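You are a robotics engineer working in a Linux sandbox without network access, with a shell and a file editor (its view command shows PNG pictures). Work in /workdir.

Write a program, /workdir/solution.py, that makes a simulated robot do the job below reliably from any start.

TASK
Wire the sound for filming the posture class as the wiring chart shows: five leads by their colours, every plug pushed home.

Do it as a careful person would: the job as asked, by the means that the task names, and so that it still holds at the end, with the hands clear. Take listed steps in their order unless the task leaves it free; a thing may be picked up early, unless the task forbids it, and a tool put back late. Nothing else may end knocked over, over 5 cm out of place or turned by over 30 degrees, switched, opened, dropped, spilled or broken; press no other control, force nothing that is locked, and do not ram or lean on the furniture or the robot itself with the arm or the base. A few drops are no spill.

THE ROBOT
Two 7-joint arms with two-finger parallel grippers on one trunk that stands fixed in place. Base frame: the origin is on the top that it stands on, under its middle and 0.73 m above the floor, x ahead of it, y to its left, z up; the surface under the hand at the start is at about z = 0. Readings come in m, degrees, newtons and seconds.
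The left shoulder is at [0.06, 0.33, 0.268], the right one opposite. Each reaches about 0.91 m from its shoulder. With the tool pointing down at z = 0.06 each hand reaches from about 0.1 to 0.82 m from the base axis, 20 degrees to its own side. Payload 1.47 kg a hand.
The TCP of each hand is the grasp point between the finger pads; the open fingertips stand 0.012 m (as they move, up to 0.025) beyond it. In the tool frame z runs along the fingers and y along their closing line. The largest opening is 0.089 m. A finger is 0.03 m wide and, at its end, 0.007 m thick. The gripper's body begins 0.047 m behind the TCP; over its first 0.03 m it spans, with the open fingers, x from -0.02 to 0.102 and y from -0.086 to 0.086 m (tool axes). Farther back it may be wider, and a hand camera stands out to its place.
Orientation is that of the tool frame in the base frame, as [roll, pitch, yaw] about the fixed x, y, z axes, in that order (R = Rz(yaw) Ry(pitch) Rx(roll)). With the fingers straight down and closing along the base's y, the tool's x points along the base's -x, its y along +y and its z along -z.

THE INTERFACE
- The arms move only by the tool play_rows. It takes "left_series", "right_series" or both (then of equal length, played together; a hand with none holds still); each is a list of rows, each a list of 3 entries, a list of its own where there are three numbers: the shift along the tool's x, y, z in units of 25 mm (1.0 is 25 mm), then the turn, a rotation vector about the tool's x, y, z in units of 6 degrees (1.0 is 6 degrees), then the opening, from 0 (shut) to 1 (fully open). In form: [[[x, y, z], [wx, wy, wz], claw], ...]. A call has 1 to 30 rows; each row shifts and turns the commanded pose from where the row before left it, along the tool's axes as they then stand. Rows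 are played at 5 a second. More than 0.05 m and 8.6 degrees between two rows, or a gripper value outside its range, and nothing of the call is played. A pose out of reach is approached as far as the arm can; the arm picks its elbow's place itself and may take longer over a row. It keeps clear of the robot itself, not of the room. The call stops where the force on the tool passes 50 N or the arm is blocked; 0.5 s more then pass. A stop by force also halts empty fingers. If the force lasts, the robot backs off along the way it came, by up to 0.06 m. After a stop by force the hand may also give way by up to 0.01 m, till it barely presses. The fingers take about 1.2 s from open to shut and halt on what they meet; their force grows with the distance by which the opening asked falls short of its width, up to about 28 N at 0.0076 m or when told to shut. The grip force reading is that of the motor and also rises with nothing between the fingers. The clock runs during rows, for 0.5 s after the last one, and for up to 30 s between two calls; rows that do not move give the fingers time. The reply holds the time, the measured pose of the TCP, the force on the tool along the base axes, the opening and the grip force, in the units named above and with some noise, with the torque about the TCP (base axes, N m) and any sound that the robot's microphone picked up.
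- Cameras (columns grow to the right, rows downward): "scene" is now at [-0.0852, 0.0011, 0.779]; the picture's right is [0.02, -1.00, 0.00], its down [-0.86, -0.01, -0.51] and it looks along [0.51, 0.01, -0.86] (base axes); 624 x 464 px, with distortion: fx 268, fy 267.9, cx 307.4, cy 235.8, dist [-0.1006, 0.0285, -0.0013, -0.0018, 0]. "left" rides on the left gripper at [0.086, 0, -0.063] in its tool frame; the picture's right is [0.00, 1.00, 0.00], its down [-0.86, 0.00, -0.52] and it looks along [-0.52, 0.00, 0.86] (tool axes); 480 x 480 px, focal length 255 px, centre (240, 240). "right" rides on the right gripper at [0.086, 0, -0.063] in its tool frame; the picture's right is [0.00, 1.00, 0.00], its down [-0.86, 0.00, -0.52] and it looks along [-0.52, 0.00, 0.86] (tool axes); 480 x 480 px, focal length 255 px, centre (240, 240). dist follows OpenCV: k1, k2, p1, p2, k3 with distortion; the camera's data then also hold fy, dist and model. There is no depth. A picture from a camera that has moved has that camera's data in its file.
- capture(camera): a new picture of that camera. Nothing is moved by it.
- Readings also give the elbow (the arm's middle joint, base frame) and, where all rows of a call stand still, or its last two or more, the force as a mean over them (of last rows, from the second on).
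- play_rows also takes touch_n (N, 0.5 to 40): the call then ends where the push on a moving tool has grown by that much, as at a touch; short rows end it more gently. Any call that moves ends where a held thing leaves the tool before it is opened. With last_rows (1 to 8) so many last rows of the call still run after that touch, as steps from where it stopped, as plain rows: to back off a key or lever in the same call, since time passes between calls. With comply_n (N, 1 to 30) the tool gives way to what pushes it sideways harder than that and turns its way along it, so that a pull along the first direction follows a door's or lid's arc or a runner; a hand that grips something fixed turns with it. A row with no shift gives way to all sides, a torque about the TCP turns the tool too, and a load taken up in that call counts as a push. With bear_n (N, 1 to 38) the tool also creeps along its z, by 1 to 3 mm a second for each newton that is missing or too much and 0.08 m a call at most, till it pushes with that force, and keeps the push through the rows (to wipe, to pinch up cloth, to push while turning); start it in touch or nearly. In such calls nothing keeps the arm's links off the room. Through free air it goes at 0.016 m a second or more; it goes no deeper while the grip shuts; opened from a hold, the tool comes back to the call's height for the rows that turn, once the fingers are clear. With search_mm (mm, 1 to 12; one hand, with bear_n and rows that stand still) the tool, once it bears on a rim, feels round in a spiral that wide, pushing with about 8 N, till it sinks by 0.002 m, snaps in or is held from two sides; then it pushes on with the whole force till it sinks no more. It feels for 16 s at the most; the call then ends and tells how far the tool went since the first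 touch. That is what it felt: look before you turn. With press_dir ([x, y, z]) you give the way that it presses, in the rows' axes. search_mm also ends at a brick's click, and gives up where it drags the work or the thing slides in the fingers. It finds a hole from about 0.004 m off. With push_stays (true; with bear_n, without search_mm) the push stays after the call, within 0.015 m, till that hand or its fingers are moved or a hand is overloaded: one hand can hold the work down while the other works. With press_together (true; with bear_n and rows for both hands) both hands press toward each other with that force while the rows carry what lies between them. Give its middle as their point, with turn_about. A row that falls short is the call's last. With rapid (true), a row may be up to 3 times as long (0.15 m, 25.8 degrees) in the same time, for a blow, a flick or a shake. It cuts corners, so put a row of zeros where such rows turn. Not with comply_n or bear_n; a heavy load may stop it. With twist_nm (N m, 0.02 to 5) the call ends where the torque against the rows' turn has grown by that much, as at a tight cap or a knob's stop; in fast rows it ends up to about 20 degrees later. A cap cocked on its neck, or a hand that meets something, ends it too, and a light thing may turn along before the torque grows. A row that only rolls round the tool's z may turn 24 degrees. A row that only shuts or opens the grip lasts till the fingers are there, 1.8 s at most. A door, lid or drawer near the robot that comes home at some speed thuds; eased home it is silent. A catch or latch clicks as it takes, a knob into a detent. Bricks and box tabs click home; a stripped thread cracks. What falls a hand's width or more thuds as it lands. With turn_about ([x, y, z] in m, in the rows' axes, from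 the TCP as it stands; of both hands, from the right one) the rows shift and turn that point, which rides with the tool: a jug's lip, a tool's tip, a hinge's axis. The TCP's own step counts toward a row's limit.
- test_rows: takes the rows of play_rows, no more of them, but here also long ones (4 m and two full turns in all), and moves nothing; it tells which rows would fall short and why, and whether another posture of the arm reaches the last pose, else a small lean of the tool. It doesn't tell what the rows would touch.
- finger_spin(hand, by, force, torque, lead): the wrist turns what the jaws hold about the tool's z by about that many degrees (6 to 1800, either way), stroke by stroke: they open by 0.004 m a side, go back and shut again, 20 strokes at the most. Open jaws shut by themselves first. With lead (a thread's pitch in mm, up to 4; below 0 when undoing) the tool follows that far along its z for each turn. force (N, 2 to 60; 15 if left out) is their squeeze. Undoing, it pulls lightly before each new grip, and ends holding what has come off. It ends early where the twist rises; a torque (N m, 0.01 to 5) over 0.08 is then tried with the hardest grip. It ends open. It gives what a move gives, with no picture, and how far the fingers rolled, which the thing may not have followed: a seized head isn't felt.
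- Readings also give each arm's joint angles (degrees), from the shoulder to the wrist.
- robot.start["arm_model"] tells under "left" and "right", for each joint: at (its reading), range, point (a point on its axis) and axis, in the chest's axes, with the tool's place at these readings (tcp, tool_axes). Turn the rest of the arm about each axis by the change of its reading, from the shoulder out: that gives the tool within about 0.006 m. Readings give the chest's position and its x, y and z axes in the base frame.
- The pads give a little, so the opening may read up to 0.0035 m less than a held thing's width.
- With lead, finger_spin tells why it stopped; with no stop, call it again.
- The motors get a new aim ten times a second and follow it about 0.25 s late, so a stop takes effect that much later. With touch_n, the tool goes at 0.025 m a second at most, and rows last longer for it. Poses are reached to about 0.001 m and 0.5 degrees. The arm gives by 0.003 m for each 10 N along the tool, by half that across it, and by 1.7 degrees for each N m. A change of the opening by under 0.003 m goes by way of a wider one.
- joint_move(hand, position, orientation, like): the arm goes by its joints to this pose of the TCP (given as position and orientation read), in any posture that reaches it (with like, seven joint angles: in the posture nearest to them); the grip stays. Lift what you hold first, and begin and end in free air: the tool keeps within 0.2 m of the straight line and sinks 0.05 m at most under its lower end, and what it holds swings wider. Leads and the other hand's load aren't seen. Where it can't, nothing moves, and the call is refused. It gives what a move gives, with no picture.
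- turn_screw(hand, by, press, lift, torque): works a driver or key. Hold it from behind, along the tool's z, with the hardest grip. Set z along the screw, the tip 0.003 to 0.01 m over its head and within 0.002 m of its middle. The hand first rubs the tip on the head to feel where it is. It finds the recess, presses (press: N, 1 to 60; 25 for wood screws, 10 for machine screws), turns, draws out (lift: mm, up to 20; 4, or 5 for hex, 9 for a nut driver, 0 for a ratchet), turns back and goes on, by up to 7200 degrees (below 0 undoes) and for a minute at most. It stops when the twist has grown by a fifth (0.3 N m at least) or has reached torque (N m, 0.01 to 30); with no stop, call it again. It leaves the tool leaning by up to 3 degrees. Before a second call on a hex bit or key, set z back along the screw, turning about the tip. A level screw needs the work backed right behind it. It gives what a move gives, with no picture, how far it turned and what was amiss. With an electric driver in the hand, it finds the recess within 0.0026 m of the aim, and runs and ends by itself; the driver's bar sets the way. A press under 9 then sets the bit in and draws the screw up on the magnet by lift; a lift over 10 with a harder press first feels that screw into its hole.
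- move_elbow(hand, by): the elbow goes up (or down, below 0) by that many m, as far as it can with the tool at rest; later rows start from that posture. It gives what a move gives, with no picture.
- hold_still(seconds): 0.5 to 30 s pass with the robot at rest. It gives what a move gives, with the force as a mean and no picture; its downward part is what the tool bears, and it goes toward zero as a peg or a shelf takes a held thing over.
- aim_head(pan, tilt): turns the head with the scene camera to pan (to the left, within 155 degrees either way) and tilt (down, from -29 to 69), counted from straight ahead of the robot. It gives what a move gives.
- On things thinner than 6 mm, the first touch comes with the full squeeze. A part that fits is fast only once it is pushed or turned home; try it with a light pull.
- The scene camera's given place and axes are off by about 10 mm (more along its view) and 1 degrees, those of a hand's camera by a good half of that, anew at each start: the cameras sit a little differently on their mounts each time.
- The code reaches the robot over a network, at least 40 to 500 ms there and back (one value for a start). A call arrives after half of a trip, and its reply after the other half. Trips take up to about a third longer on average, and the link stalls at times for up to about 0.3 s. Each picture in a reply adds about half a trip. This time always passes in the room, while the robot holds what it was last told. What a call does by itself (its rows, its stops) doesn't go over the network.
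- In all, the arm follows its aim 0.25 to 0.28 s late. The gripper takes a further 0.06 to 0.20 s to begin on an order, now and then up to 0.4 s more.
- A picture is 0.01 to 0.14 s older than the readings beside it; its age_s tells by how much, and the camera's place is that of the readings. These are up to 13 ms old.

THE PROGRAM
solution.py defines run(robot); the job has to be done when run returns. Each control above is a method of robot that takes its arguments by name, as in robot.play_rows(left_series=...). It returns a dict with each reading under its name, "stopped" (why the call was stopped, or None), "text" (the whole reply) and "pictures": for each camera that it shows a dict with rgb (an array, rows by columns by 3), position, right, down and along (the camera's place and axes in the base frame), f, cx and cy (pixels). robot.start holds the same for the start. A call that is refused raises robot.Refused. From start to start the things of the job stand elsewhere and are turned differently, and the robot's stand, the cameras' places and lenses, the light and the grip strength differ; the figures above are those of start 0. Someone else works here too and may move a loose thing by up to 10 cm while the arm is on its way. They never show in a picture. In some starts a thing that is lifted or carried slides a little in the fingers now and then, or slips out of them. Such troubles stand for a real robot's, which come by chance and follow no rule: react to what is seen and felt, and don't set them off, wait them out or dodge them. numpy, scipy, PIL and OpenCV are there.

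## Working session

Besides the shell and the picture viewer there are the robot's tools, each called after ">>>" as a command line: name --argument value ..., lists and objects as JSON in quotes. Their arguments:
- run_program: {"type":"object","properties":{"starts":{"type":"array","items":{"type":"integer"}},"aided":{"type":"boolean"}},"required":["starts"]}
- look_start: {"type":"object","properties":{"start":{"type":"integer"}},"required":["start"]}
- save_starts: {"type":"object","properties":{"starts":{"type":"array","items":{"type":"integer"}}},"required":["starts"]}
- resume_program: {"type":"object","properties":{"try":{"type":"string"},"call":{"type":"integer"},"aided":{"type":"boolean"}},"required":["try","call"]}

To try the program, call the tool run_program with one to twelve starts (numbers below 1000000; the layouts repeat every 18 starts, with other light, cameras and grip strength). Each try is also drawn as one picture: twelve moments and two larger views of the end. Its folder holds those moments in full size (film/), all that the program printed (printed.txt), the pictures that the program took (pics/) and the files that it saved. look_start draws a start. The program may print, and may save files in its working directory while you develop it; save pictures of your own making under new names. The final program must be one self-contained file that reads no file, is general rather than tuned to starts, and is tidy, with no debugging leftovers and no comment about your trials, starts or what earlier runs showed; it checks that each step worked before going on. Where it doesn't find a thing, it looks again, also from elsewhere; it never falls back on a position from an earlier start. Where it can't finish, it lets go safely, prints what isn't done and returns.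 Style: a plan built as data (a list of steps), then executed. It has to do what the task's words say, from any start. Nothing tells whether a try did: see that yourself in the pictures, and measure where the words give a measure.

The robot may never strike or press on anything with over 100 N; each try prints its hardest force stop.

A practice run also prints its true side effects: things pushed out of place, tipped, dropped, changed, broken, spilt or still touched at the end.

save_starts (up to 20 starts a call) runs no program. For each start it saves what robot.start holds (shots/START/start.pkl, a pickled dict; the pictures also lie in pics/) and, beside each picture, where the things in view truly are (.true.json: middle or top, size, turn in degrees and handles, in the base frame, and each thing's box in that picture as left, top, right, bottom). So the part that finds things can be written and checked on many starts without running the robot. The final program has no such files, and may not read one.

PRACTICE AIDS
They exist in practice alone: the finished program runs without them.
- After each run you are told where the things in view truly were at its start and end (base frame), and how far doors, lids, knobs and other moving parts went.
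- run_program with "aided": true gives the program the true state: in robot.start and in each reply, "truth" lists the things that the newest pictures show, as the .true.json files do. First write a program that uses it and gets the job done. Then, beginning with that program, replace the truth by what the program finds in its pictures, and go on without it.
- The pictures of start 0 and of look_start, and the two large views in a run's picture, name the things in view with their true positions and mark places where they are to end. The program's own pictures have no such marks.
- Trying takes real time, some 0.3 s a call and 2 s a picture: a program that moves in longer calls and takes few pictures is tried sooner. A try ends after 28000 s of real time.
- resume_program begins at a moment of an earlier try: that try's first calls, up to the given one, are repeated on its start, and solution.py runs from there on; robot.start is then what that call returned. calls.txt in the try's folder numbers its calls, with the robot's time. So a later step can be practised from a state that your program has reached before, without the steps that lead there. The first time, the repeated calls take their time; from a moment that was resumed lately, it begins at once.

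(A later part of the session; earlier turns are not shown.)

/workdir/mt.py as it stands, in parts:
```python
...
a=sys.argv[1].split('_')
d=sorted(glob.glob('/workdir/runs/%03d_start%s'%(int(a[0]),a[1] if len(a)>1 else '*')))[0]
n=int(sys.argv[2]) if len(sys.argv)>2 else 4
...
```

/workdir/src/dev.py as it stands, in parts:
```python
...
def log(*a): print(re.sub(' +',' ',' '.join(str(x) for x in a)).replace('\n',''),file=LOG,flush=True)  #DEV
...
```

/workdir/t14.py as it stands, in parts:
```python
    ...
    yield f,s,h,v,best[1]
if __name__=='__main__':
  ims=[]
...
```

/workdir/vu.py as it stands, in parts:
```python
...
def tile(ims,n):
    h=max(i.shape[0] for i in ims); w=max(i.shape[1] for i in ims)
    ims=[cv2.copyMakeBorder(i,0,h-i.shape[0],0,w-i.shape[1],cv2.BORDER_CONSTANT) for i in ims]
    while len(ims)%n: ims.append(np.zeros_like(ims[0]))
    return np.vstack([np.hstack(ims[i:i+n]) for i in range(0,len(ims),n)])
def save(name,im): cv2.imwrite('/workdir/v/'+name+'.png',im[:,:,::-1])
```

>>> run_program --starts '[1,2,3,4,5,6,7,10,11,12,13,16]' --aided true

```text
start 1: the program ran to its end; ended at 1619 s after 911 calls; force stops 0; side effects: none; picture: runs/018_start1/film.png
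truly, at the start (base frame, m): red lead middle [0.26, -0.084, 0.003]; red plug middle [0.28, 0.217, 0.007], turned 170.0 degrees; red plug middle [0.251, -0.385, 0.008], turned 163.0 degrees; yellow lead middle [0.233, 0.11, 0.003]; yellow plug middle [0.295, 0.339, 0.006], turned -9.0 degrees; yellow plug middle [0.173, -0.12, 0.006], turned 148.0 degrees; green lead middle [0.355, -0.095, 0.003]; green plug middle [0.348, 0.13, 0.006], turned 5.0 degrees; green plug middle [0.361, -0.318, 0.006], turned 178.0 degrees; blue lead middle [0.2, -0.101, 0.004]; blue plug middle [0.099, 0.08, 0.006], turned -134.0 degrees; blue plug middle [0.229, -0.309, 0.006], turned -1.0 degrees; purple lead middle [0.316, -0.04, 0.003]; purple plug middle [0.326, 0.227, 0.007], turned 177.0 degrees; purple plug middle [0.309, -0.307, 0.007], turned -1.0 degrees; video camera middle [0.452, -0.245, 0.058], turned -83.0 degrees
truly, at the end (base frame, m): red lead middle [0.416, 0.111, 0.073]; red plug middle [0.392, 0.296, 0.046], turned -45.0 degrees; red plug middle [0.402, -0.027, 0.056], turned 174.0 degrees; yellow lead middle [0.355, 0.15, 0.076]; yellow plug middle [0.413, 0.205, 0.05], turned 58.0 degrees; yellow plug middle [0.397, 0.01, 0.06], turned -117.0 degrees; green lead middle [0.397, -0.047, 0.052]; green plug middle [0.425, 0.101, 0.044], turned -1.0 degrees; green plug middle [0.355, -0.246, 0.006], turned -172.0 degrees; blue lead middle [0.47, -0.162, 0.129]; blue plug middle [0.418, -0.14, 0.061], turned 31.0 degrees; blue plug middle [0.421, -0.249, 0.042], turned 144.0 degrees; purple lead middle [0.382, -0.045, 0.056]; purple plug middle [0.339, 0.155, 0.008], turned 168.0 degrees; purple plug middle [0.413, -0.103, 0.052], turned 156.0 degrees; barrel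 roller middle [0.27, -0.635, 0.026], turned -180.0 degrees
home 8 not: ['MUSIC', 'SPKR IN'] setbacks 7

start 2: the program ran to its end; ended at 1328 s after 745 calls; force stops 0; side effects: none; picture: runs/018_start2/film.png
truly, at the start (base frame, m): red lead middle [0.241, -0.056, 0.003]; red plug middle [0.248, 0.234, 0.007], turned 11.0 degrees; red plug middle [0.225, -0.342, 0.007], turned -163.0 degrees; yellow lead middle [0.167, -0.065, 0.003]; yellow plug middle [0.178, 0.174, 0.006], turned 14.0 degrees; yellow plug middle [0.157, -0.304, 0.006], turned 5.0 degrees; green lead middle [0.33, -0.15, 0.004]; green plug middle [0.338, 0.074, 0.006], turned 177.0 degrees; green plug middle [0.319, -0.373, 0.006], turned -3.0 degrees; blue lead middle [0.237, -0.154, 0.004]; blue plug middle [0.229, 0.057, 0.006], turned 172.0 degrees; blue plug middle [0.258, -0.366, 0.006], turned 4.0 degrees; purple lead middle [0.311, -0.032, 0.003]; purple plug middle [0.309, 0.233, 0.007], turned -175.0 degrees; purple plug middle [0.319, -0.292, 0.007], turned -8.0 degrees; barrel roller middle [0.27, -0.685, 0.026], turned -180.0 degrees
truly, at the end (base frame, m): red lead middle [0.406, 0.06, 0.1]; red plug middle [0.387, 0.252, 0.047], turned 30.0 degrees; red plug middle [0.413, -0.08, 0.053], turned 95.0 degrees; yellow lead middle [0.469, 0.021, 0.129]; yellow plug middle [0.415, 0.152, 0.051], turned 30.0 degrees; yellow plug middle [0.413, -0.042, 0.06], turned 66.0 degrees; green lead middle [0.383, -0.067, 0.068]; green plug middle [0.408, 0.055, 0.044], turned 39.0 degrees; green plug middle [0.414, -0.118, 0.061], turned -152.0 degrees; blue lead middle [0.371, -0.28, 0.069]; blue plug middle [0.415, -0.194, 0.06], turned -125.0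 degrees; blue plug middle [0.415, -0.286, 0.043], turned -168.0 degrees; purple lead middle [0.413, -0.248, 0.1]; purple plug middle [0.415, -0.156, 0.053], turned 30.0 degrees; purple plug middle [0.473, -0.405, 0.074], turned -108.0 degrees; barrel roller middle [0.27, -0.685, 0.026], turned -180.0 degrees
home 10 not: [] setbacks 4

start 3: the program ran to its end; ended at 1072 s after 703 calls; force stops 0; side effects: none; picture: runs/018_start3/film.png
truly, at the start (base frame, m): red lead middle [0.288, 0.04, 0.003]; red plug middle [0.287, 0.342, 0.007], turned 1.0 degrees; red plug middle [0.287, -0.262, 0.007], turned 179.0 degrees; yellow lead middle [0.188, -0.028, 0.003]; yellow plug middle [0.224, 0.207, 0.006], turned 162.0 degrees; yellow plug middle [0.143, -0.263, 0.006], turned -3.0 degrees; green lead middle [0.344, -0.048, 0.003]; green plug middle [0.352, 0.176, 0.006], turned 1.0 degrees; green plug middle [0.334, -0.272, 0.006], turned 174.0 degrees; blue lead middle [0.235, -0.039, 0.004]; blue plug middle [0.154, 0.153, 0.006], turned -160.0 degrees; blue plug middle [0.245, -0.24, 0.006], turned -20.0 degrees; purple lead middle [0.325, 0.072, 0.003]; purple plug middle [0.331, 0.339, 0.008], turned 176.0 degrees; purple plug middle [0.319, -0.195, 0.008], turned 165.0 degrees; music player middle [0.431, 0.145, 0.054], turned -83.0 degrees
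truly, at the end (base frame, m): red lead middle [0.366, 0.214, 0.064]; red plug middle [0.405, 0.35, 0.046], turned 54.0 degrees; red plug middle [0.403, 0.021, 0.052], turned -116.0 degrees; yellow lead middle [0.431, 0.118, 0.079]; yellow plug middle [0.416, 0.247, 0.051], turned 52.0 degrees; yellow plug middle [0.406, 0.059, 0.06], turned 47.0 degrees; green lead middle [0.445, 0.058, 0.151]; green plug middle [0.406, 0.142, 0.044], turned 22.0 degrees; green plug middle [0.4, -0.017, 0.06], turned 121.0 degrees; blue lead middle [0.458, -0.099, 0.122]; blue plug middle [0.393, -0.092, 0.06], turned 97.0 degrees; blue plug middle [0.42, -0.188, 0.043], turned 172.0 degrees; purple lead middle [0.435, -0.164, 0.089]; purple plug middle [0.396, -0.054, 0.052], turned -42.0 degrees; purple plug middle [0.427, -0.307, 0.074], turned -125.0 degrees; barrel roller middle [0.27, -0.586, 0.026], turned 180.0 degrees
home 10 not: [] setbacks 0

start 4: the program ran to its end; ended at 810 s after 565 calls; force stops 0; side effects: none; picture: runs/018_start4/film.png
truly, at the start (base frame, m): red lead middle [0.185, 0.004, 0.003]; red plug middle [0.205, 0.306, 0.007], turned -3.0 degrees; red plug middle [0.165, -0.297, 0.007], turned 175.0 degrees; yellow lead middle [0.119, 0.03, 0.003]; yellow plug middle [0.128, 0.269, 0.006], turned 14.0 degrees; yellow plug middle [0.111, -0.209, 0.006], turned 5.0 degrees; green lead middle [0.304, 0.006, 0.003]; green plug middle [0.314, 0.23, 0.006], turned 1.0 degrees; green plug middle [0.293, -0.217, 0.006], turned 173.0 degrees; blue lead middle [0.289, -0.087, 0.003]; blue plug middle [0.291, 0.127, 0.006], turned 178.0 degrees; blue plug middle [0.29, -0.301, 0.006], turned 2.0 degrees; purple lead middle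 [0.246, -0.034, 0.003]; purple plug middle [0.257, 0.233, 0.007], turned 177.0 degrees; purple plug middle [0.237, -0.301, 0.007], turned -1.0 degrees; video camera middle [0.401, -0.197, 0.058], turned -96.0 degrees
truly, at the end (base frame, m): red lead middle [0.356, 0.167, 0.068]; red plug middle [0.397, 0.351, 0.046], turned -35.0 degrees; red plug middle [0.345, 0.025, 0.052], turned -155.0 degrees; yellow lead middle [0.119, 0.03, 0.003]; yellow plug middle [0.128, 0.269, 0.006], turned 14.0 degrees; yellow plug middle [0.111, -0.209, 0.006], turned 5.0 degrees; green lead middle [0.408, 0.052, 0.147]; green plug middle [0.383, 0.148, 0.044], turned 28.0 degrees; green plug middle [0.345, -0.013, 0.06], turned 69.0 degrees; blue lead middle [0.382, -0.133, 0.161]; blue plug middle [0.344, -0.089, 0.061], turned 104.0 degrees; blue plug middle [0.371, -0.193, 0.042], turned 156.0 degrees; purple lead middle [0.428, -0.162, 0.12]; purple plug middle [0.345, -0.051, 0.052], turned 91.0 degrees; purple plug middle [0.364, -0.302, 0.074], turned 139.0 degrees; barrel roller middle [0.22, -0.586, 0.026], turned 180.0 degrees
home 7 not: ['CLIP', 'CAM IN', 'CLIP OUT'] setbacks 7

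start 5: the program ran to its end; ended at 664 s after 403 calls; force stops 0; side effects: none; picture: runs/018_start5/film.png
truly, at the start (base frame, m): red lead middle [0.271, -0.037, 0.003]; red plug middle [0.252, 0.265, 0.007], turned 4.0 degrees; red plug middle [0.288, -0.338, 0.007], turned -178.0 degrees; yellow lead middle [0.163, -0.014, 0.003]; yellow plug middle [0.119, 0.221, 0.006], turned 27.0 degrees; yellow plug middle [0.207, -0.249, 0.006], turned 18.0 degrees; green lead middle [0.359, -0.101, 0.003]; green plug middle [0.362, 0.123, 0.006], turned 2.0 degrees; green plug middle [0.355, -0.325, 0.006], turned 175.0 degrees; blue lead middle [0.243, -0.116, 0.003]; blue plug middle [0.251, 0.098, 0.006], turned 176.0 degrees; blue plug middle [0.238, -0.33, 0.006], turned 1.0 degrees; purple lead middle [0.312, 0.059, 0.003]; purple plug middle [0.293, 0.325, 0.008], turned -178.0 degrees; purple plug middle [0.332, -0.207, 0.008], turned 170.0 degrees; video camera middle [0.435, -0.24, 0.058], turned -89.0 degrees
truly, at the end (base frame, m): red lead middle [0.394, 0.106, 0.038]; red plug middle [0.482, 0.309, 0.047], turned 35.0 degrees; red plug middle [0.289, -0.162, 0.008], turned 172.0 degrees; yellow lead middle [0.349, 0.086, 0.052]; yellow plug middle [0.16, 0.155, 0.006], turned -124.0 degrees; yellow plug middle [0.41, 0.018, 0.061], turned 150.0 degrees; green lead middle [0.358, -0.008, 0.035]; green plug middle [0.432, 0.105, 0.045], turned 52.0 degrees; green plug middle [0.351, -0.216, 0.006], turned 5.0 degrees; blue lead middle [0.453, -0.184, 0.153]; blue plug middle [0.414, -0.134, 0.065], turned 51.0 degrees; blue plug middle [0.404, -0.241, 0.042], turned 140.0 degrees; purple lead middle [0.37, -0.007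, 0.053]; purple plug middle [0.413, -0.096, 0.052], turned -19.0 degrees; purple plug middle [0.334, -0.153, 0.008], turned -176.0 degrees; barrel roller middle [0.27, -0.635, 0.026], turned -180.0 degrees
home 5 not: ['CLIP OUT', 'MIC', 'MUSIC', 'CAM', 'SPKR IN'] setbacks 7

start 6: the program ran to its end; ended at 1038 s after 619 calls; force stops 0; side effects: none; picture: runs/018_start6/film.png
truly, at the start (base frame, m): red lead middle [0.238, -0.01, 0.003]; red plug middle [0.237, 0.292, 0.007], turned 1.0 degrees; red plug middle [0.237, -0.312, 0.007], turned 179.0 degrees; yellow lead middle [0.14, -0.069, 0.003]; yellow plug middle [0.109, 0.168, 0.006], turned 23.0 degrees; yellow plug middle [0.171, -0.306, 0.006], turned 15.0 degrees; green lead middle [0.3, -0.099, 0.004]; green plug middle [0.3, 0.125, 0.006], turned -8.0 degrees; green plug middle [0.31, -0.322, 0.006], turned 179.0 degrees; blue lead middle [0.203, -0.08, 0.003]; blue plug middle [0.204, 0.134, 0.006], turned 178.0 degrees; blue plug middle [0.204, -0.294, 0.006], turned 3.0 degrees; purple lead middle [0.327, 0.048, 0.004]; purple plug middle [0.385, 0.308, 0.008], turned -61.0 degrees; purple plug middle [0.274, -0.213, 0.008], turned 0.0 degrees; music player middle [0.399, 0.107, 0.054], turned -103.0 degrees
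truly, at the end (base frame, m): red lead middle [0.235, 0.064, 0.003]; red plug middle [0.251, 0.364, 0.007], turned -1.0 degrees; red plug middle [0.241, -0.236, 0.008], turned 178.0 degrees; yellow lead middle [0.349, -0.005, 0.13]; yellow plug middle [0.281, 0.084, 0.052], turned 77.0 degrees; yellow plug middle [0.275, -0.055, 0.062], turned 97.0 degrees; green lead middle [0.296, -0.007, 0.073]; green plug middle [0.399, 0.077, 0.046], turned 115.0 degrees; green plug middle [0.319, -0.116, 0.061], turned -103.0 degrees; blue lead middle [0.412, -0.192, 0.145]; blue plug middle [0.363, -0.178, 0.061], turned 109.0 degrees; blue plug middle [0.366, -0.246, 0.043], turned 147.0 degrees; purple lead middle [0.258, -0.079, 0.005]; purple plug middle [0.24, 0.177, 0.01], turned -180.0 degrees; purple plug middle [0.266, -0.341, 0.008], turned -10.0 degrees; barrel roller middle [0.22, -0.635, 0.026], turned -180.0 degrees
home 6 not: ['MIC', 'SPKR', 'MIC OUT', 'SPKR IN'] setbacks 7

start 7: the program ran to its end; ended at 1317 s after 923 calls; force stops 0; side effects: none; picture: runs/018_start7/film.png
truly, at the start (base frame, m): red lead middle [0.316, 0.053, 0.004]; red plug middle [0.338, 0.354, 0.007], turned -3.0 degrees; red plug middle [0.296, -0.247, 0.007], turned 176.0 degrees; yellow lead middle [0.245, 0.069, 0.003]; yellow plug middle [0.298, 0.301, 0.006], turned -3.0 degrees; yellow plug middle [0.187, -0.162, 0.006], turned -5.0 degrees; green lead middle [0.35, -0.154, 0.003]; green plug middle [0.338, 0.07, 0.006], turned 7.0 degrees; green plug middle [0.361, -0.377, 0.006], turned 178.0 degrees; blue lead middle [0.251, -0.114, 0.003]; blue plug middle [0.28, 0.097, 0.006], turned 178.0 degrees; blue plug middle [0.187, -0.316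, 0.006], turned -21.0 degrees; purple lead middle [0.325, -0.088, 0.003]; purple plug middle [0.335, 0.178, 0.007], turned 179.0 degrees; purple plug middle [0.321, -0.354, 0.007], turned 0.0 degrees; music player middle [0.438, 0.04, 0.054], turned -93.0 degrees
truly, at the end (base frame, m): red lead middle [0.401, 0.036, 0.057]; red plug middle [0.408, 0.246, 0.048], turned -178.0 degrees; red plug middle [0.415, -0.072, 0.053], turned -9.0 degrees; yellow lead middle [0.369, 0.095, 0.06]; yellow plug middle [0.419, 0.151, 0.05], turned 49.0 degrees; yellow plug middle [0.415, -0.034, 0.06], turned -122.0 degrees; green lead middle [0.402, -0.088, 0.078]; green plug middle [0.412, 0.042, 0.045], turned 84.0 degrees; green plug middle [0.415, -0.11, 0.06], turned 175.0 degrees; blue lead middle [0.47, -0.216, 0.141]; blue plug middle [0.415, -0.186, 0.061], turned 53.0 degrees; blue plug middle [0.418, -0.27, 0.043], turned 159.0 degrees; purple lead middle [0.4, -0.218, 0.07]; purple plug middle [0.415, -0.148, 0.055], turned -30.0 degrees; purple plug middle [0.417, -0.379, 0.075], turned -126.0 degrees; barrel roller middle [0.27, -0.685, 0.026], turned -180.0 degrees
home 9 not: ['SPKR'] setbacks 2

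start 10: the program ran to its end; ended at 897 s after 596 calls; force stops 0; side effects: none; picture: runs/018_start10/film.png
truly, at the start (base frame, m): red lead middle [0.321, -0.073, 0.003]; red plug middle [0.286, 0.226, 0.007], turned 9.0 degrees; red plug middle [0.369, -0.37, 0.007], turned -172.0 degrees; yellow lead middle [0.17, 0.067, 0.003]; yellow plug middle [0.205, 0.298, 0.006], turned 19.0 degrees; yellow plug middle [0.049, -0.12, 0.006], turned -54.0 degrees; green lead middle [0.349, -0.003, 0.003]; green plug middle [0.333, 0.219, 0.006], turned -10.0 degrees; green plug middle [0.359, -0.224, 0.006], turned 171.0 degrees; blue lead middle [0.208, -0.068, 0.003]; blue plug middle [0.261, 0.139, 0.006], turned 165.0 degrees; blue plug middle [0.157, -0.276, 0.006], turned -12.0 degrees; purple lead middle [0.356, 0.065, 0.004]; purple plug middle [0.386, 0.326, 0.007], turned -4.0 degrees; purple plug middle [0.312, -0.196, 0.007], turned 178.0 degrees; video camera middle [0.446, -0.235, 0.058], turned -90.0 degrees
truly, at the end (base frame, m): red lead middle [0.446, 0.091, 0.102]; red plug middle [0.48, 0.301, 0.046], turned 32.0 degrees; red plug middle [0.42, -0.021, 0.052], turned 69.0 degrees; yellow lead middle [0.489, 0.093, 0.112]; yellow plug middle [0.421, 0.21, 0.05], turned 30.0 degrees; yellow plug middle [0.424, 0.017, 0.06], turned 98.0 degrees; green lead middle [0.419, -0.003, 0.095]; green plug middle [0.433, 0.102, 0.045], turned 7.0 degrees; green plug middle [0.416, -0.059, 0.061], turned -174.0 degrees; blue lead middle [0.466, -0.173, 0.141]; blue plug middle [0.41, -0.134, 0.06], turned 47.0 degrees; blue plug middle [0.415, -0.235, 0.043], turned 157.0 degrees; purple lead middle [0.412, -0.2, 0.069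]; purple plug middle [0.377, 0.022, 0.008], turned 179.0 degrees; purple plug middle [0.437, -0.351, 0.075], turned -125.0 degrees; barrel roller middle [0.27, -0.635, 0.026], turned -180.0 degrees
home 9 not: ['SPKR'] setbacks 7

start 11: the program ran to its end; ended at 1654 s after 1048 calls; force stops 0; side effects: sd speaker tipped; picture: runs/018_start11/film.png
truly, at the start (base frame, m): red lead middle [0.228, 0.021, 0.003]; red plug middle [0.21, 0.322, 0.007], turned -168.0 degrees; red plug middle [0.236, -0.28, 0.008], turned -179.0 degrees; yellow lead middle [0.14, -0.026, 0.003]; yellow plug middle [0.134, 0.213, 0.006], turned 4.0 degrees; yellow plug middle [0.148, -0.265, 0.006], turned -175.0 degrees; green lead middle [0.309, -0.057, 0.003]; green plug middle [0.294, 0.167, 0.006], turned 7.0 degrees; green plug middle [0.322, -0.28, 0.006], turned 180.0 degrees; blue lead middle [0.124, -0.034, 0.006]; blue plug middle [-0.009, 0.101, 0.006], turned 76.0 degrees; blue plug middle [0.157, -0.237, 0.006], turned -177.0 degrees; purple lead middle [0.267, 0.041, 0.003]; purple plug middle [0.263, 0.308, 0.007], turned -180.0 degrees; purple plug middle [0.273, -0.226, 0.007], turned 2.0 degrees; video camera middle [0.402, -0.188, 0.058], turned -94.0 degrees
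truly, at the end (base frame, m): red lead middle [0.322, 0.177, 0.048]; red plug middle [0.348, 0.352, 0.046], turned -39.0 degrees; red plug middle [0.252, -0.079, 0.008], turned -8.0 degrees; yellow lead middle [0.431, 0.157, 0.136]; yellow plug middle [0.366, 0.254, 0.051], turned 38.0 degrees; yellow plug middle [0.366, 0.105, 0.06], turned 81.0 degrees; green lead middle [0.397, 0.086, 0.145]; green plug middle [0.355, 0.167, 0.044], turned 21.0 degrees; green plug middle [0.339, 0.034, 0.061], turned 117.0 degrees; blue lead middle [0.403, -0.099, 0.127]; blue plug middle [0.312, -0.037, 0.06], turned 8.0 degrees; blue plug middle [0.371, -0.186, 0.042], turned 158.0 degrees; purple lead middle [0.324, -0.044, 0.082]; purple plug middle [0.326, -0.001, 0.053], turned 57.0 degrees; purple plug middle [0.374, -0.235, 0.076], turned -159.0 degrees; barrel roller middle [0.22, -0.586, 0.026], turned 180.0 degrees
home 9 not: ['MIC'] setbacks 7

start 12: the program ran to its end; ended at 1048 s after 696 calls; force stops 0; side effects: none; picture: runs/018_start12/film.png
truly, at the start (base frame, m): red lead middle [0.275, 0.038, 0.003]; red plug middle [0.262, 0.34, 0.007], turned 3.0 degrees; red plug middle [0.287, -0.263, 0.007], turned -179.0 degrees; yellow lead middle [0.205, 0.192, 0.003]; yellow plug middle [0.199, 0.431, 0.006], turned 20.0 degrees; yellow plug middle [0.211, -0.047, 0.006], turned 11.0 degrees; green lead middle [0.346, -0.004, 0.003]; green plug middle [0.342, 0.221, 0.006], turned 4.0 degrees; green plug middle [0.348, -0.227, 0.006], turned 177.0 degrees; blue lead middle [0.236, -0.008, 0.003]; blue plug middle [0.232, 0.206, 0.006], turned 179.0 degrees; blue plug middle [0.241, -0.222, 0.006], turned 4.0 degrees;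 purple lead middle [0.315, 0.097, 0.003]; purple plug middle [0.32, 0.364, 0.007], turned 178.0 degrees; purple plug middle [0.311, -0.17, 0.007], turned 0.0 degrees; video camera middle [0.436, -0.146, 0.058], turned -90.0 degrees
truly, at the end (base frame, m): red lead middle [0.398, 0.22, 0.067]; red plug middle [0.414, 0.405, 0.046], turned -27.0 degrees; red plug middle [0.404, 0.075, 0.052], turned -168.0 degrees; yellow lead middle [0.293, 0.25, 0.045]; yellow plug middle [0.12, 0.398, 0.006], turned 45.0 degrees; yellow plug middle [0.406, 0.113, 0.061], turned -160.0 degrees; green lead middle [0.456, 0.105, 0.143]; green plug middle [0.415, 0.203, 0.044], turned 38.0 degrees; green plug middle [0.401, 0.037, 0.06], turned 97.0 degrees; blue lead middle [0.427, -0.083, 0.16]; blue plug middle [0.397, -0.038, 0.06], turned 71.0 degrees; blue plug middle [0.405, -0.146, 0.042], turned 159.0 degrees; purple lead middle [0.415, -0.098, 0.089]; purple plug middle [0.399, -0.001, 0.052], turned 6.0 degrees; purple plug middle [0.426, -0.255, 0.074], turned -134.0 degrees; barrel roller middle [0.27, -0.536, 0.026], turned 180.0 degrees
home 9 not: ['CLIP OUT'] setbacks 6

start 13: the program ran to its end; ended at 1478 s after 991 calls; force stops 0; side effects: none; picture: runs/018_start13/film.png
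truly, at the start (base frame, m): red lead middle [0.285, -0.061, 0.004]; red plug middle [0.289, 0.24, 0.007], turned 179.0 degrees; red plug middle [0.29, -0.361, 0.007], turned 2.0 degrees; yellow lead middle [0.199, -0.069, 0.003]; yellow plug middle [0.229, 0.168, 0.006], turned 166.0 degrees; yellow plug middle [0.17, -0.306, 0.006], turned -4.0 degrees; green lead middle [0.361, -0.121, 0.003]; green plug middle [0.372, 0.103, 0.006], turned 0.0 degrees; green plug middle [0.348, -0.344, 0.006], turned 173.0 degrees; blue lead middle [0.225, -0.133, 0.004]; blue plug middle [0.184, 0.076, 0.006], turned -156.0 degrees; blue plug middle [0.236, -0.345, 0.006], turned 2.0 degrees; purple lead middle [0.285, -0.159, 0.003]; purple plug middle [0.31, 0.106, 0.007], turned 1.0 degrees; purple plug middle [0.248, -0.423, 0.007], turned 174.0 degrees; video camera middle [0.435, -0.268, 0.058], turned -92.0 degrees
truly, at the end (base frame, m): red lead middle [0.439, 0.062, 0.082]; red plug middle [0.435, 0.256, 0.047], turned 21.0 degrees; red plug middle [0.413, -0.065, 0.052], turned 99.0 degrees; yellow lead middle [0.478, 0.025, 0.131]; yellow plug middle [0.426, 0.147, 0.051], turned 46.0 degrees; yellow plug middle [0.414, -0.027, 0.06], turned 66.0 degrees; green lead middle [0.479, -0.045, 0.132]; green plug middle [0.428, 0.051, 0.045], turned 23.0 degrees; green plug middle [0.413, -0.102, 0.06], turned 85.0 degrees; blue lead middle [0.468, -0.221, 0.137]; blue plug middle [0.412, -0.178, 0.06], turned -4.0 degrees; blue plug middle [0.404, -0.267, 0.042], turned 144.0 degrees; purple lead middle [0.458, -0.27, 0.08]; purple plug middle [0.412, -0.141, 0.053], turned -14.0 degrees; purple plug middle [0.543, -0.346, 0.076], turned -151.0 degrees; barrel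 roller middle [0.27, -0.685, 0.026], turned -180.0 degrees
home 10 not: [] setbacks 3

start 16: the program ran to its end; ended at 1367 s after 790 calls; force stops 0; side effects: none; picture: runs/018_start16/film.png
truly, at the start (base frame, m): red lead middle [0.243, -0.057, 0.003]; red plug middle [0.277, 0.244, 0.007], turned -5.0 degrees; red plug middle [0.206, -0.357, 0.007], turned 172.0 degrees; yellow lead middle [0.2, 0.076, 0.003]; yellow plug middle [0.186, 0.315, 0.006], turned 5.0 degrees; yellow plug middle [0.214, -0.162, 0.006], turned -165.0 degrees; green lead middle [0.377, -0.092, 0.003]; green plug middle [0.357, 0.132, 0.006], turned 6.0 degrees; green plug middle [0.396, -0.314, 0.007], turned -139.0 degrees; blue lead middle [0.223, -0.111, 0.004]; blue plug middle [0.35, -0.054, 0.006], turned 57.0 degrees; blue plug middle [0.161, -0.303, 0.006], turned -12.0 degrees; purple lead middle [0.32, -0.028, 0.003]; purple plug middle [0.325, 0.239, 0.007], turned 178.0 degrees; purple plug middle [0.316, -0.295, 0.007], turned 0.0 degrees; music player middle [0.456, 0.102, 0.054], turned -92.0 degrees
truly, at the end (base frame, m): red lead middle [0.243, -0.057, 0.003]; red plug middle [0.278, 0.243, 0.008], turned 141.0 degrees; red plug middle [0.207, -0.357, 0.008], turned 152.0 degrees; yellow lead middle [0.431, 0.074, 0.083]; yellow plug middle [0.421, 0.202, 0.05], turned 30.0 degrees; yellow plug middle [0.413, 0.017, 0.061], turned 118.0 degrees; green lead middle [0.39, -0.069, 0.039]; green plug middle [0.431, 0.103, 0.044], turned 56.0 degrees; green plug middle [0.285, -0.249, 0.006], turned 144.0 degrees; blue lead middle [0.309, -0.153, 0.036]; blue plug middle [0.413, -0.135, 0.06], turned -35.0 degrees; blue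 plug middle [0.143, -0.262, 0.006], turned -51.0 degrees; purple lead middle [0.405, -0.16, 0.067]; purple plug middle [0.326, 0.043, 0.007], turned -46.0 degrees; purple plug middle [0.486, -0.337, 0.074], turned -158.0 degrees; barrel roller middle [0.27, -0.635, 0.026], turned -180.0 degrees
home 5 not: ['MIC OUT', 'SPKR', 'MIC', 'CAM IN', 'MUSIC'] setbacks 7
```

```bash
cd /workdir; cat > sb.py <<'E'
import sys,glob,re
for d in sorted(glob.glob('runs/%03d_*'%int(sys.argv[1])),key=lambda d:int(d.split('start')[1])):
    t=0; out=[]
    for l in open(d+'/log.txt'):
        if l.startswith('=='): t=l.split()[-1]
        if l.startswith('SETBACK') or 'EMPTY' in l or (l.startswith('DONE') and 'False' in l): out.append(f'  {float(t):.0f} '+re.sub(r'SETBACK |plug the |lead into |the ','',l.strip())[:95])
    print(d[5:],'refused',open(d+'/log.txt').read().count('refused joint'),'lays',open(d+'/log.txt').read().count('\nlay ')); print('\n'.join(out)) if out else 0
E
python3 sb.py 18
```

```text
018_start1 refused 3 lays 11
  163 green MUSIC no hand can get at green plug
  173 green MUSIC no hand can get at green plug
  429 yellow CLIP OUT right arm has no clear way
  874 purple SPKR IN purple plug could not be taken so that it fits SPKR IN
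  1227 purple SPKR IN purple plug could not be taken so that it fits SPKR IN
  1594 green MUSIC no hand can get at green plug
  1597 green MUSIC no hand can get at green plug
018_start2 refused 19 lays 9
  197 purple SPKR IN no hand can get at purple plug
  229 purple SPKR IN right arm has no clear way
  491 green MUSIC no hand can get at green plug
  540 green MUSIC no hand can get at green plug
018_start3 refused 1 lays 4
018_start4 refused 4 lays 1
  157 green MUSIC no hand can get at green plug
  166 green MUSIC no hand can get at green plug
  329 yellow CLIP OUT no hand can get at yellow plug
  339 yellow CLIP OUT no hand can get at yellow plug
  343 yellow CLIP no hand can get at yellow plug
  347 yellow CLIP no hand can get at yellow plug
  784 yellow CLIP OUT no hand can get at yellow plug
  784 EMPTY AGAIN CAM IN
018_start5 refused 2 lays 0
  183 green MUSIC no hand can get at green plug
  196 green MUSIC no hand can get at green plug
  259 DONE CAM False TRUE [ 3. -1.4 4.9] tilt 9
  351 yellow CLIP OUT no hand can get at yellow plug
  363 yellow CLIP OUT no hand can get at yellow plug
  443 purple SPKR IN no hand can get at purple plug
  455 purple SPKR IN no hand can get at purple plug
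  609 red MIC left arm has no clear way
018_start6 refused 15 lays 5
  0 free ends that are tucked in there is no free place for purple plug
  0 free ends that are tucked in there is no free place for purple plug
  692 purple SPKR IN right arm was stopped on its way: stopped (right hand): held thing left tool; co
  784 purple SPKR IN right arm was stopped on its way: stopped (right hand): held thing left tool; co
  831 purple SPKR hand met something over purple plug
  871 purple SPKR hand met something over purple plug
  969 red MIC OUT left arm has no clear way
018_start7 refused 1 lays 5
  85 green MUSIC OUT no hand can get at green plug
  127 green MUSIC OUT no hand can get at green plug
  797 DONE SPKR False TRUE [0.8 0.1 2.7] tilt 1
018_start10 refused 3 lays 3
  145 green MUSIC no hand can get at green plug
  154 green MUSIC no hand can get at green plug
  546 purple SPKR no hand can get at purple plug
  558 purple SPKR no hand can get at purple plug
  743 green MUSIC green plug does not stay put over MUSIC
  870 purple SPKR no hand can get at purple plug
  879 purple SPKR no hand can get at purple plug
018_start11 refused 1 lays 9
  990 purple SPKR pin did not find hole
  1350 red MIC OUT left arm has no clear way
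  1469 red MIC hand met something over red plug
  1503 red MIC fingers shut to 0 mm on red plug
  1549 red MIC hand met something over red plug
  1571 red MIC hand met something over red plug
  1612 red MIC hand met something over red plug
018_start12 refused 2 lays 2
  552 yellow CLIP OUT left arm has no clear way
  569 yellow CLIP OUT left arm has no clear way
  1015 yellow CLIP OUT no hand can get at yellow plug
  1018 yellow CLIP OUT no hand can get at yellow plug
  1026 yellow CLIP OUT no hand can get at yellow plug
  1030 yellow CLIP OUT no hand can get at yellow plug
018_start13 refused 2 lays 14
  751 purple SPKR IN purple plug could not be taken so that it fits SPKR IN
  897 purple SPKR IN purple plug could not be taken so that it fits SPKR IN
  1264 purple SPKR IN purple plug could not be taken so that it fits SPKR IN
018_start16 refused 4 lays 7
  196 green MUSIC OUT pin did not find hole
  518 green MUSIC no hand can get at green plug
  530 green MUSIC no hand can get at green plug
  533 blue CAM IN right arm has no clear way
  546 blue CAM IN right arm has no clear way
  1042 purple SPKR right arm has no clear way
  1104 purple SPKR pin did not find hole
```

```bash
cd /workdir; head -8 runs/018_start1/calls.txt | cut -c1-200; ls runs/018_start1/pics | sort -n | head -24 | tr '\n' ' '; cat runs/018_start1/pics/$(ls runs/018_start1/pics | sort -n | grep json | sed -n 6p) | cut -c1-600; grep -c capture runs/018_start1/calls.txt; ls runs/018_start1/pics/*.png | wc -l
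```

```text
1 0.9 s play_rows
2 2.5 s joint_move
3 4.2 s joint_move
4 5.2 s play_rows
5 5.4 s capture
6 7.6 s joint_move
7 9.7 s joint_move
8 10.1 s capture
000_left.json 000_left.png 000_right.json 000_right.png 000_scene.json 000_scene.png 006_left.json 006_left.png 009_left.json 009_left.png 018_left.json 018_left.png 021_left.json 021_left.png 024_left.json 024_left.png 028_right.json 028_right.png 036_right.json 036_right.png 038_right.json 038_right.png 042_right.json 042_right.png {"position": [0.3801, 0.0398, 0.3107], "right": [-0.7691, 0.6391, 0.002], "down": [0.6295, 0.7571, 0.1745], "along": [0.1101, 0.1356, -0.9846], "f": 255.4, "cx": 240.0, "cy": 240.0, "age_s": 0.117}
189
192
```

```bash
cd /workdir; cat > pv.py <<'E'
# pv.py RUN cols size  start:time[:n][:o] ...   -> the n pictures from that time on (o = top-down ortho)
import sys,glob,cv2
from vu import *
def pictures(run,s):
    d='runs/%03d_start%s'%(int(run),s)
    ts=[(int(l.split()[0]),float(l.split()[1])) for l in open(d+'/calls.txt') if 'capture' in l]
    fs=[f for f in sorted(glob.glob(d+'/pics/*.png'),key=lambda f:int(f.split('/')[-1].split('_')[0])) if '/000_' not in f]
    return list(zip(ts[-len(fs):],fs))
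if __name__=='__main__':
  ims=[]; size=int(sys.argv[3])
  for a in sys.argv[4:]:
    a=a.split(':'); P=pictures(sys.argv[1],a[0]); n=int(a[2]) if len(a)>2 else 1
    sel=[p for p in P if p[0][1]>=float(a[1])][:n] if n>0 else [p for p in P if p[0][1]<=float(a[1])][n:]
    for (c,t),f in sel:
        im=cv2.imread(f)[:,:,::-1]
        if len(a)>3 and a[3]=='c': im=im[60:330,105:375]
        if len(a)>3 and a[3]=='h': im=im[170:440,105:375]
        im=cv2.resize((255*(im/255.)**.85).astype(np.uint8),(size,size),interpolation=cv2.INTER_AREA if size<len(im) else cv2.INTER_CUBIC).copy()
        cv2.putText(im,f'{a[0]} t{t:.0f} c{c} '+f.split('/')[-1][:-4],(3,14),0,0.5,(255,0,255),1); ims.append(im)
  save('a',tile(ims,int(sys.argv[2])))
E
python3 pv.py 18 4 460 1:163:2 2:197:2 4:157:2 5:183:2 5:443:2 10:145:2; for s in 1 2 4 5 10; do grep -B5 -m1 "no hand" runs/018_start$s/log.txt | cut -c1-120; echo; done
```

```text
 push [ 0.8 -0.3 3. ] F=[-0.9, -1.2, 9.8] gap=0.0119 
 push [ 0.6 -0.1 2.2] F=[-0.9, -1.3, 12.1] gap=0.0119 
 push [ 0.7 -0.5 -1.6] F=[1.2, 0.8, 9.6] gap=0.0119 heard: snap 
DONE MUSIC OUT True TRUE [ 0.9 0.7 -0. ] tilt 1
== green MUSIC t 163.2
SETBACK plug the green lead into MUSIC no hand can get at the green plug

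shut 0.0148 [ 1. -0.4 0.3] TRUE [ 1.1 -0.6 0.5] tilt 90
lay [ 0.175 -0.386 0.008] -129 True
== purple SPKR IN t 196.6
move [ 0.171 -0.388 0.008] -130 right G(22,0,50,0) None 16.0 [-36. -38. 65. 163. 4. 79. 137.]
close 0.93 0.007 [ 1. 1. -0.] TRUE [0.1 0.7 0.5] tilt 81
SETBACK plug the purple lead into SPKR IN no hand can get at the purple plug

 push [ 2. -0.5 3.9] F=[-0.6, 1.0, 9.5] gap=0.012 
 push [ 1.9 -1.1 3. ] F=[-0.2, 1.8, 11.9] gap=0.012 
 push [ 2.1 -1.3 -0.8] F=[0.7, 0.3, 9.8] gap=0.012 heard: snap 
DONE MUSIC OUT True TRUE [ 1.5 1.8 -1.3] tilt 1
== green MUSIC t 156.7
SETBACK plug the green lead into MUSIC no hand can get at the green plug

 push [0.8 0.2 3.9] F=[-0.5, 1.7, 8.7] gap=0.0116 
 push [ 1. -0.2 2.7] F=[-1.5, 1.1, 10.9] gap=0.0116 
 push [ 0.9 -0.1 -0.6] F=[-1.3, -0.3, 8.3] gap=0.0124 heard: snap 
DONE MUSIC OUT True TRUE [0.9 1.3 0.1] tilt 2
== green MUSIC t 183.2
SETBACK plug the green lead into MUSIC no hand can get at the green plug

 push [1.4 0. 4.6] F=[1.3, -1.1, 6.2] gap=0.012 
 push [1.2 0.3 3.5] F=[0.3, -1.5, 10.2] gap=0.0115 
 push [ 1.2 0.7 -0.5] F=[-0.4, -1.4, 8.4] gap=0.0115 heard: snap 
DONE MUSIC OUT True TRUE [2. 0.6 0.8] tilt 1
== green MUSIC t 145.2
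SETBACK plug the green lead into MUSIC no hand can get at the green plug
```

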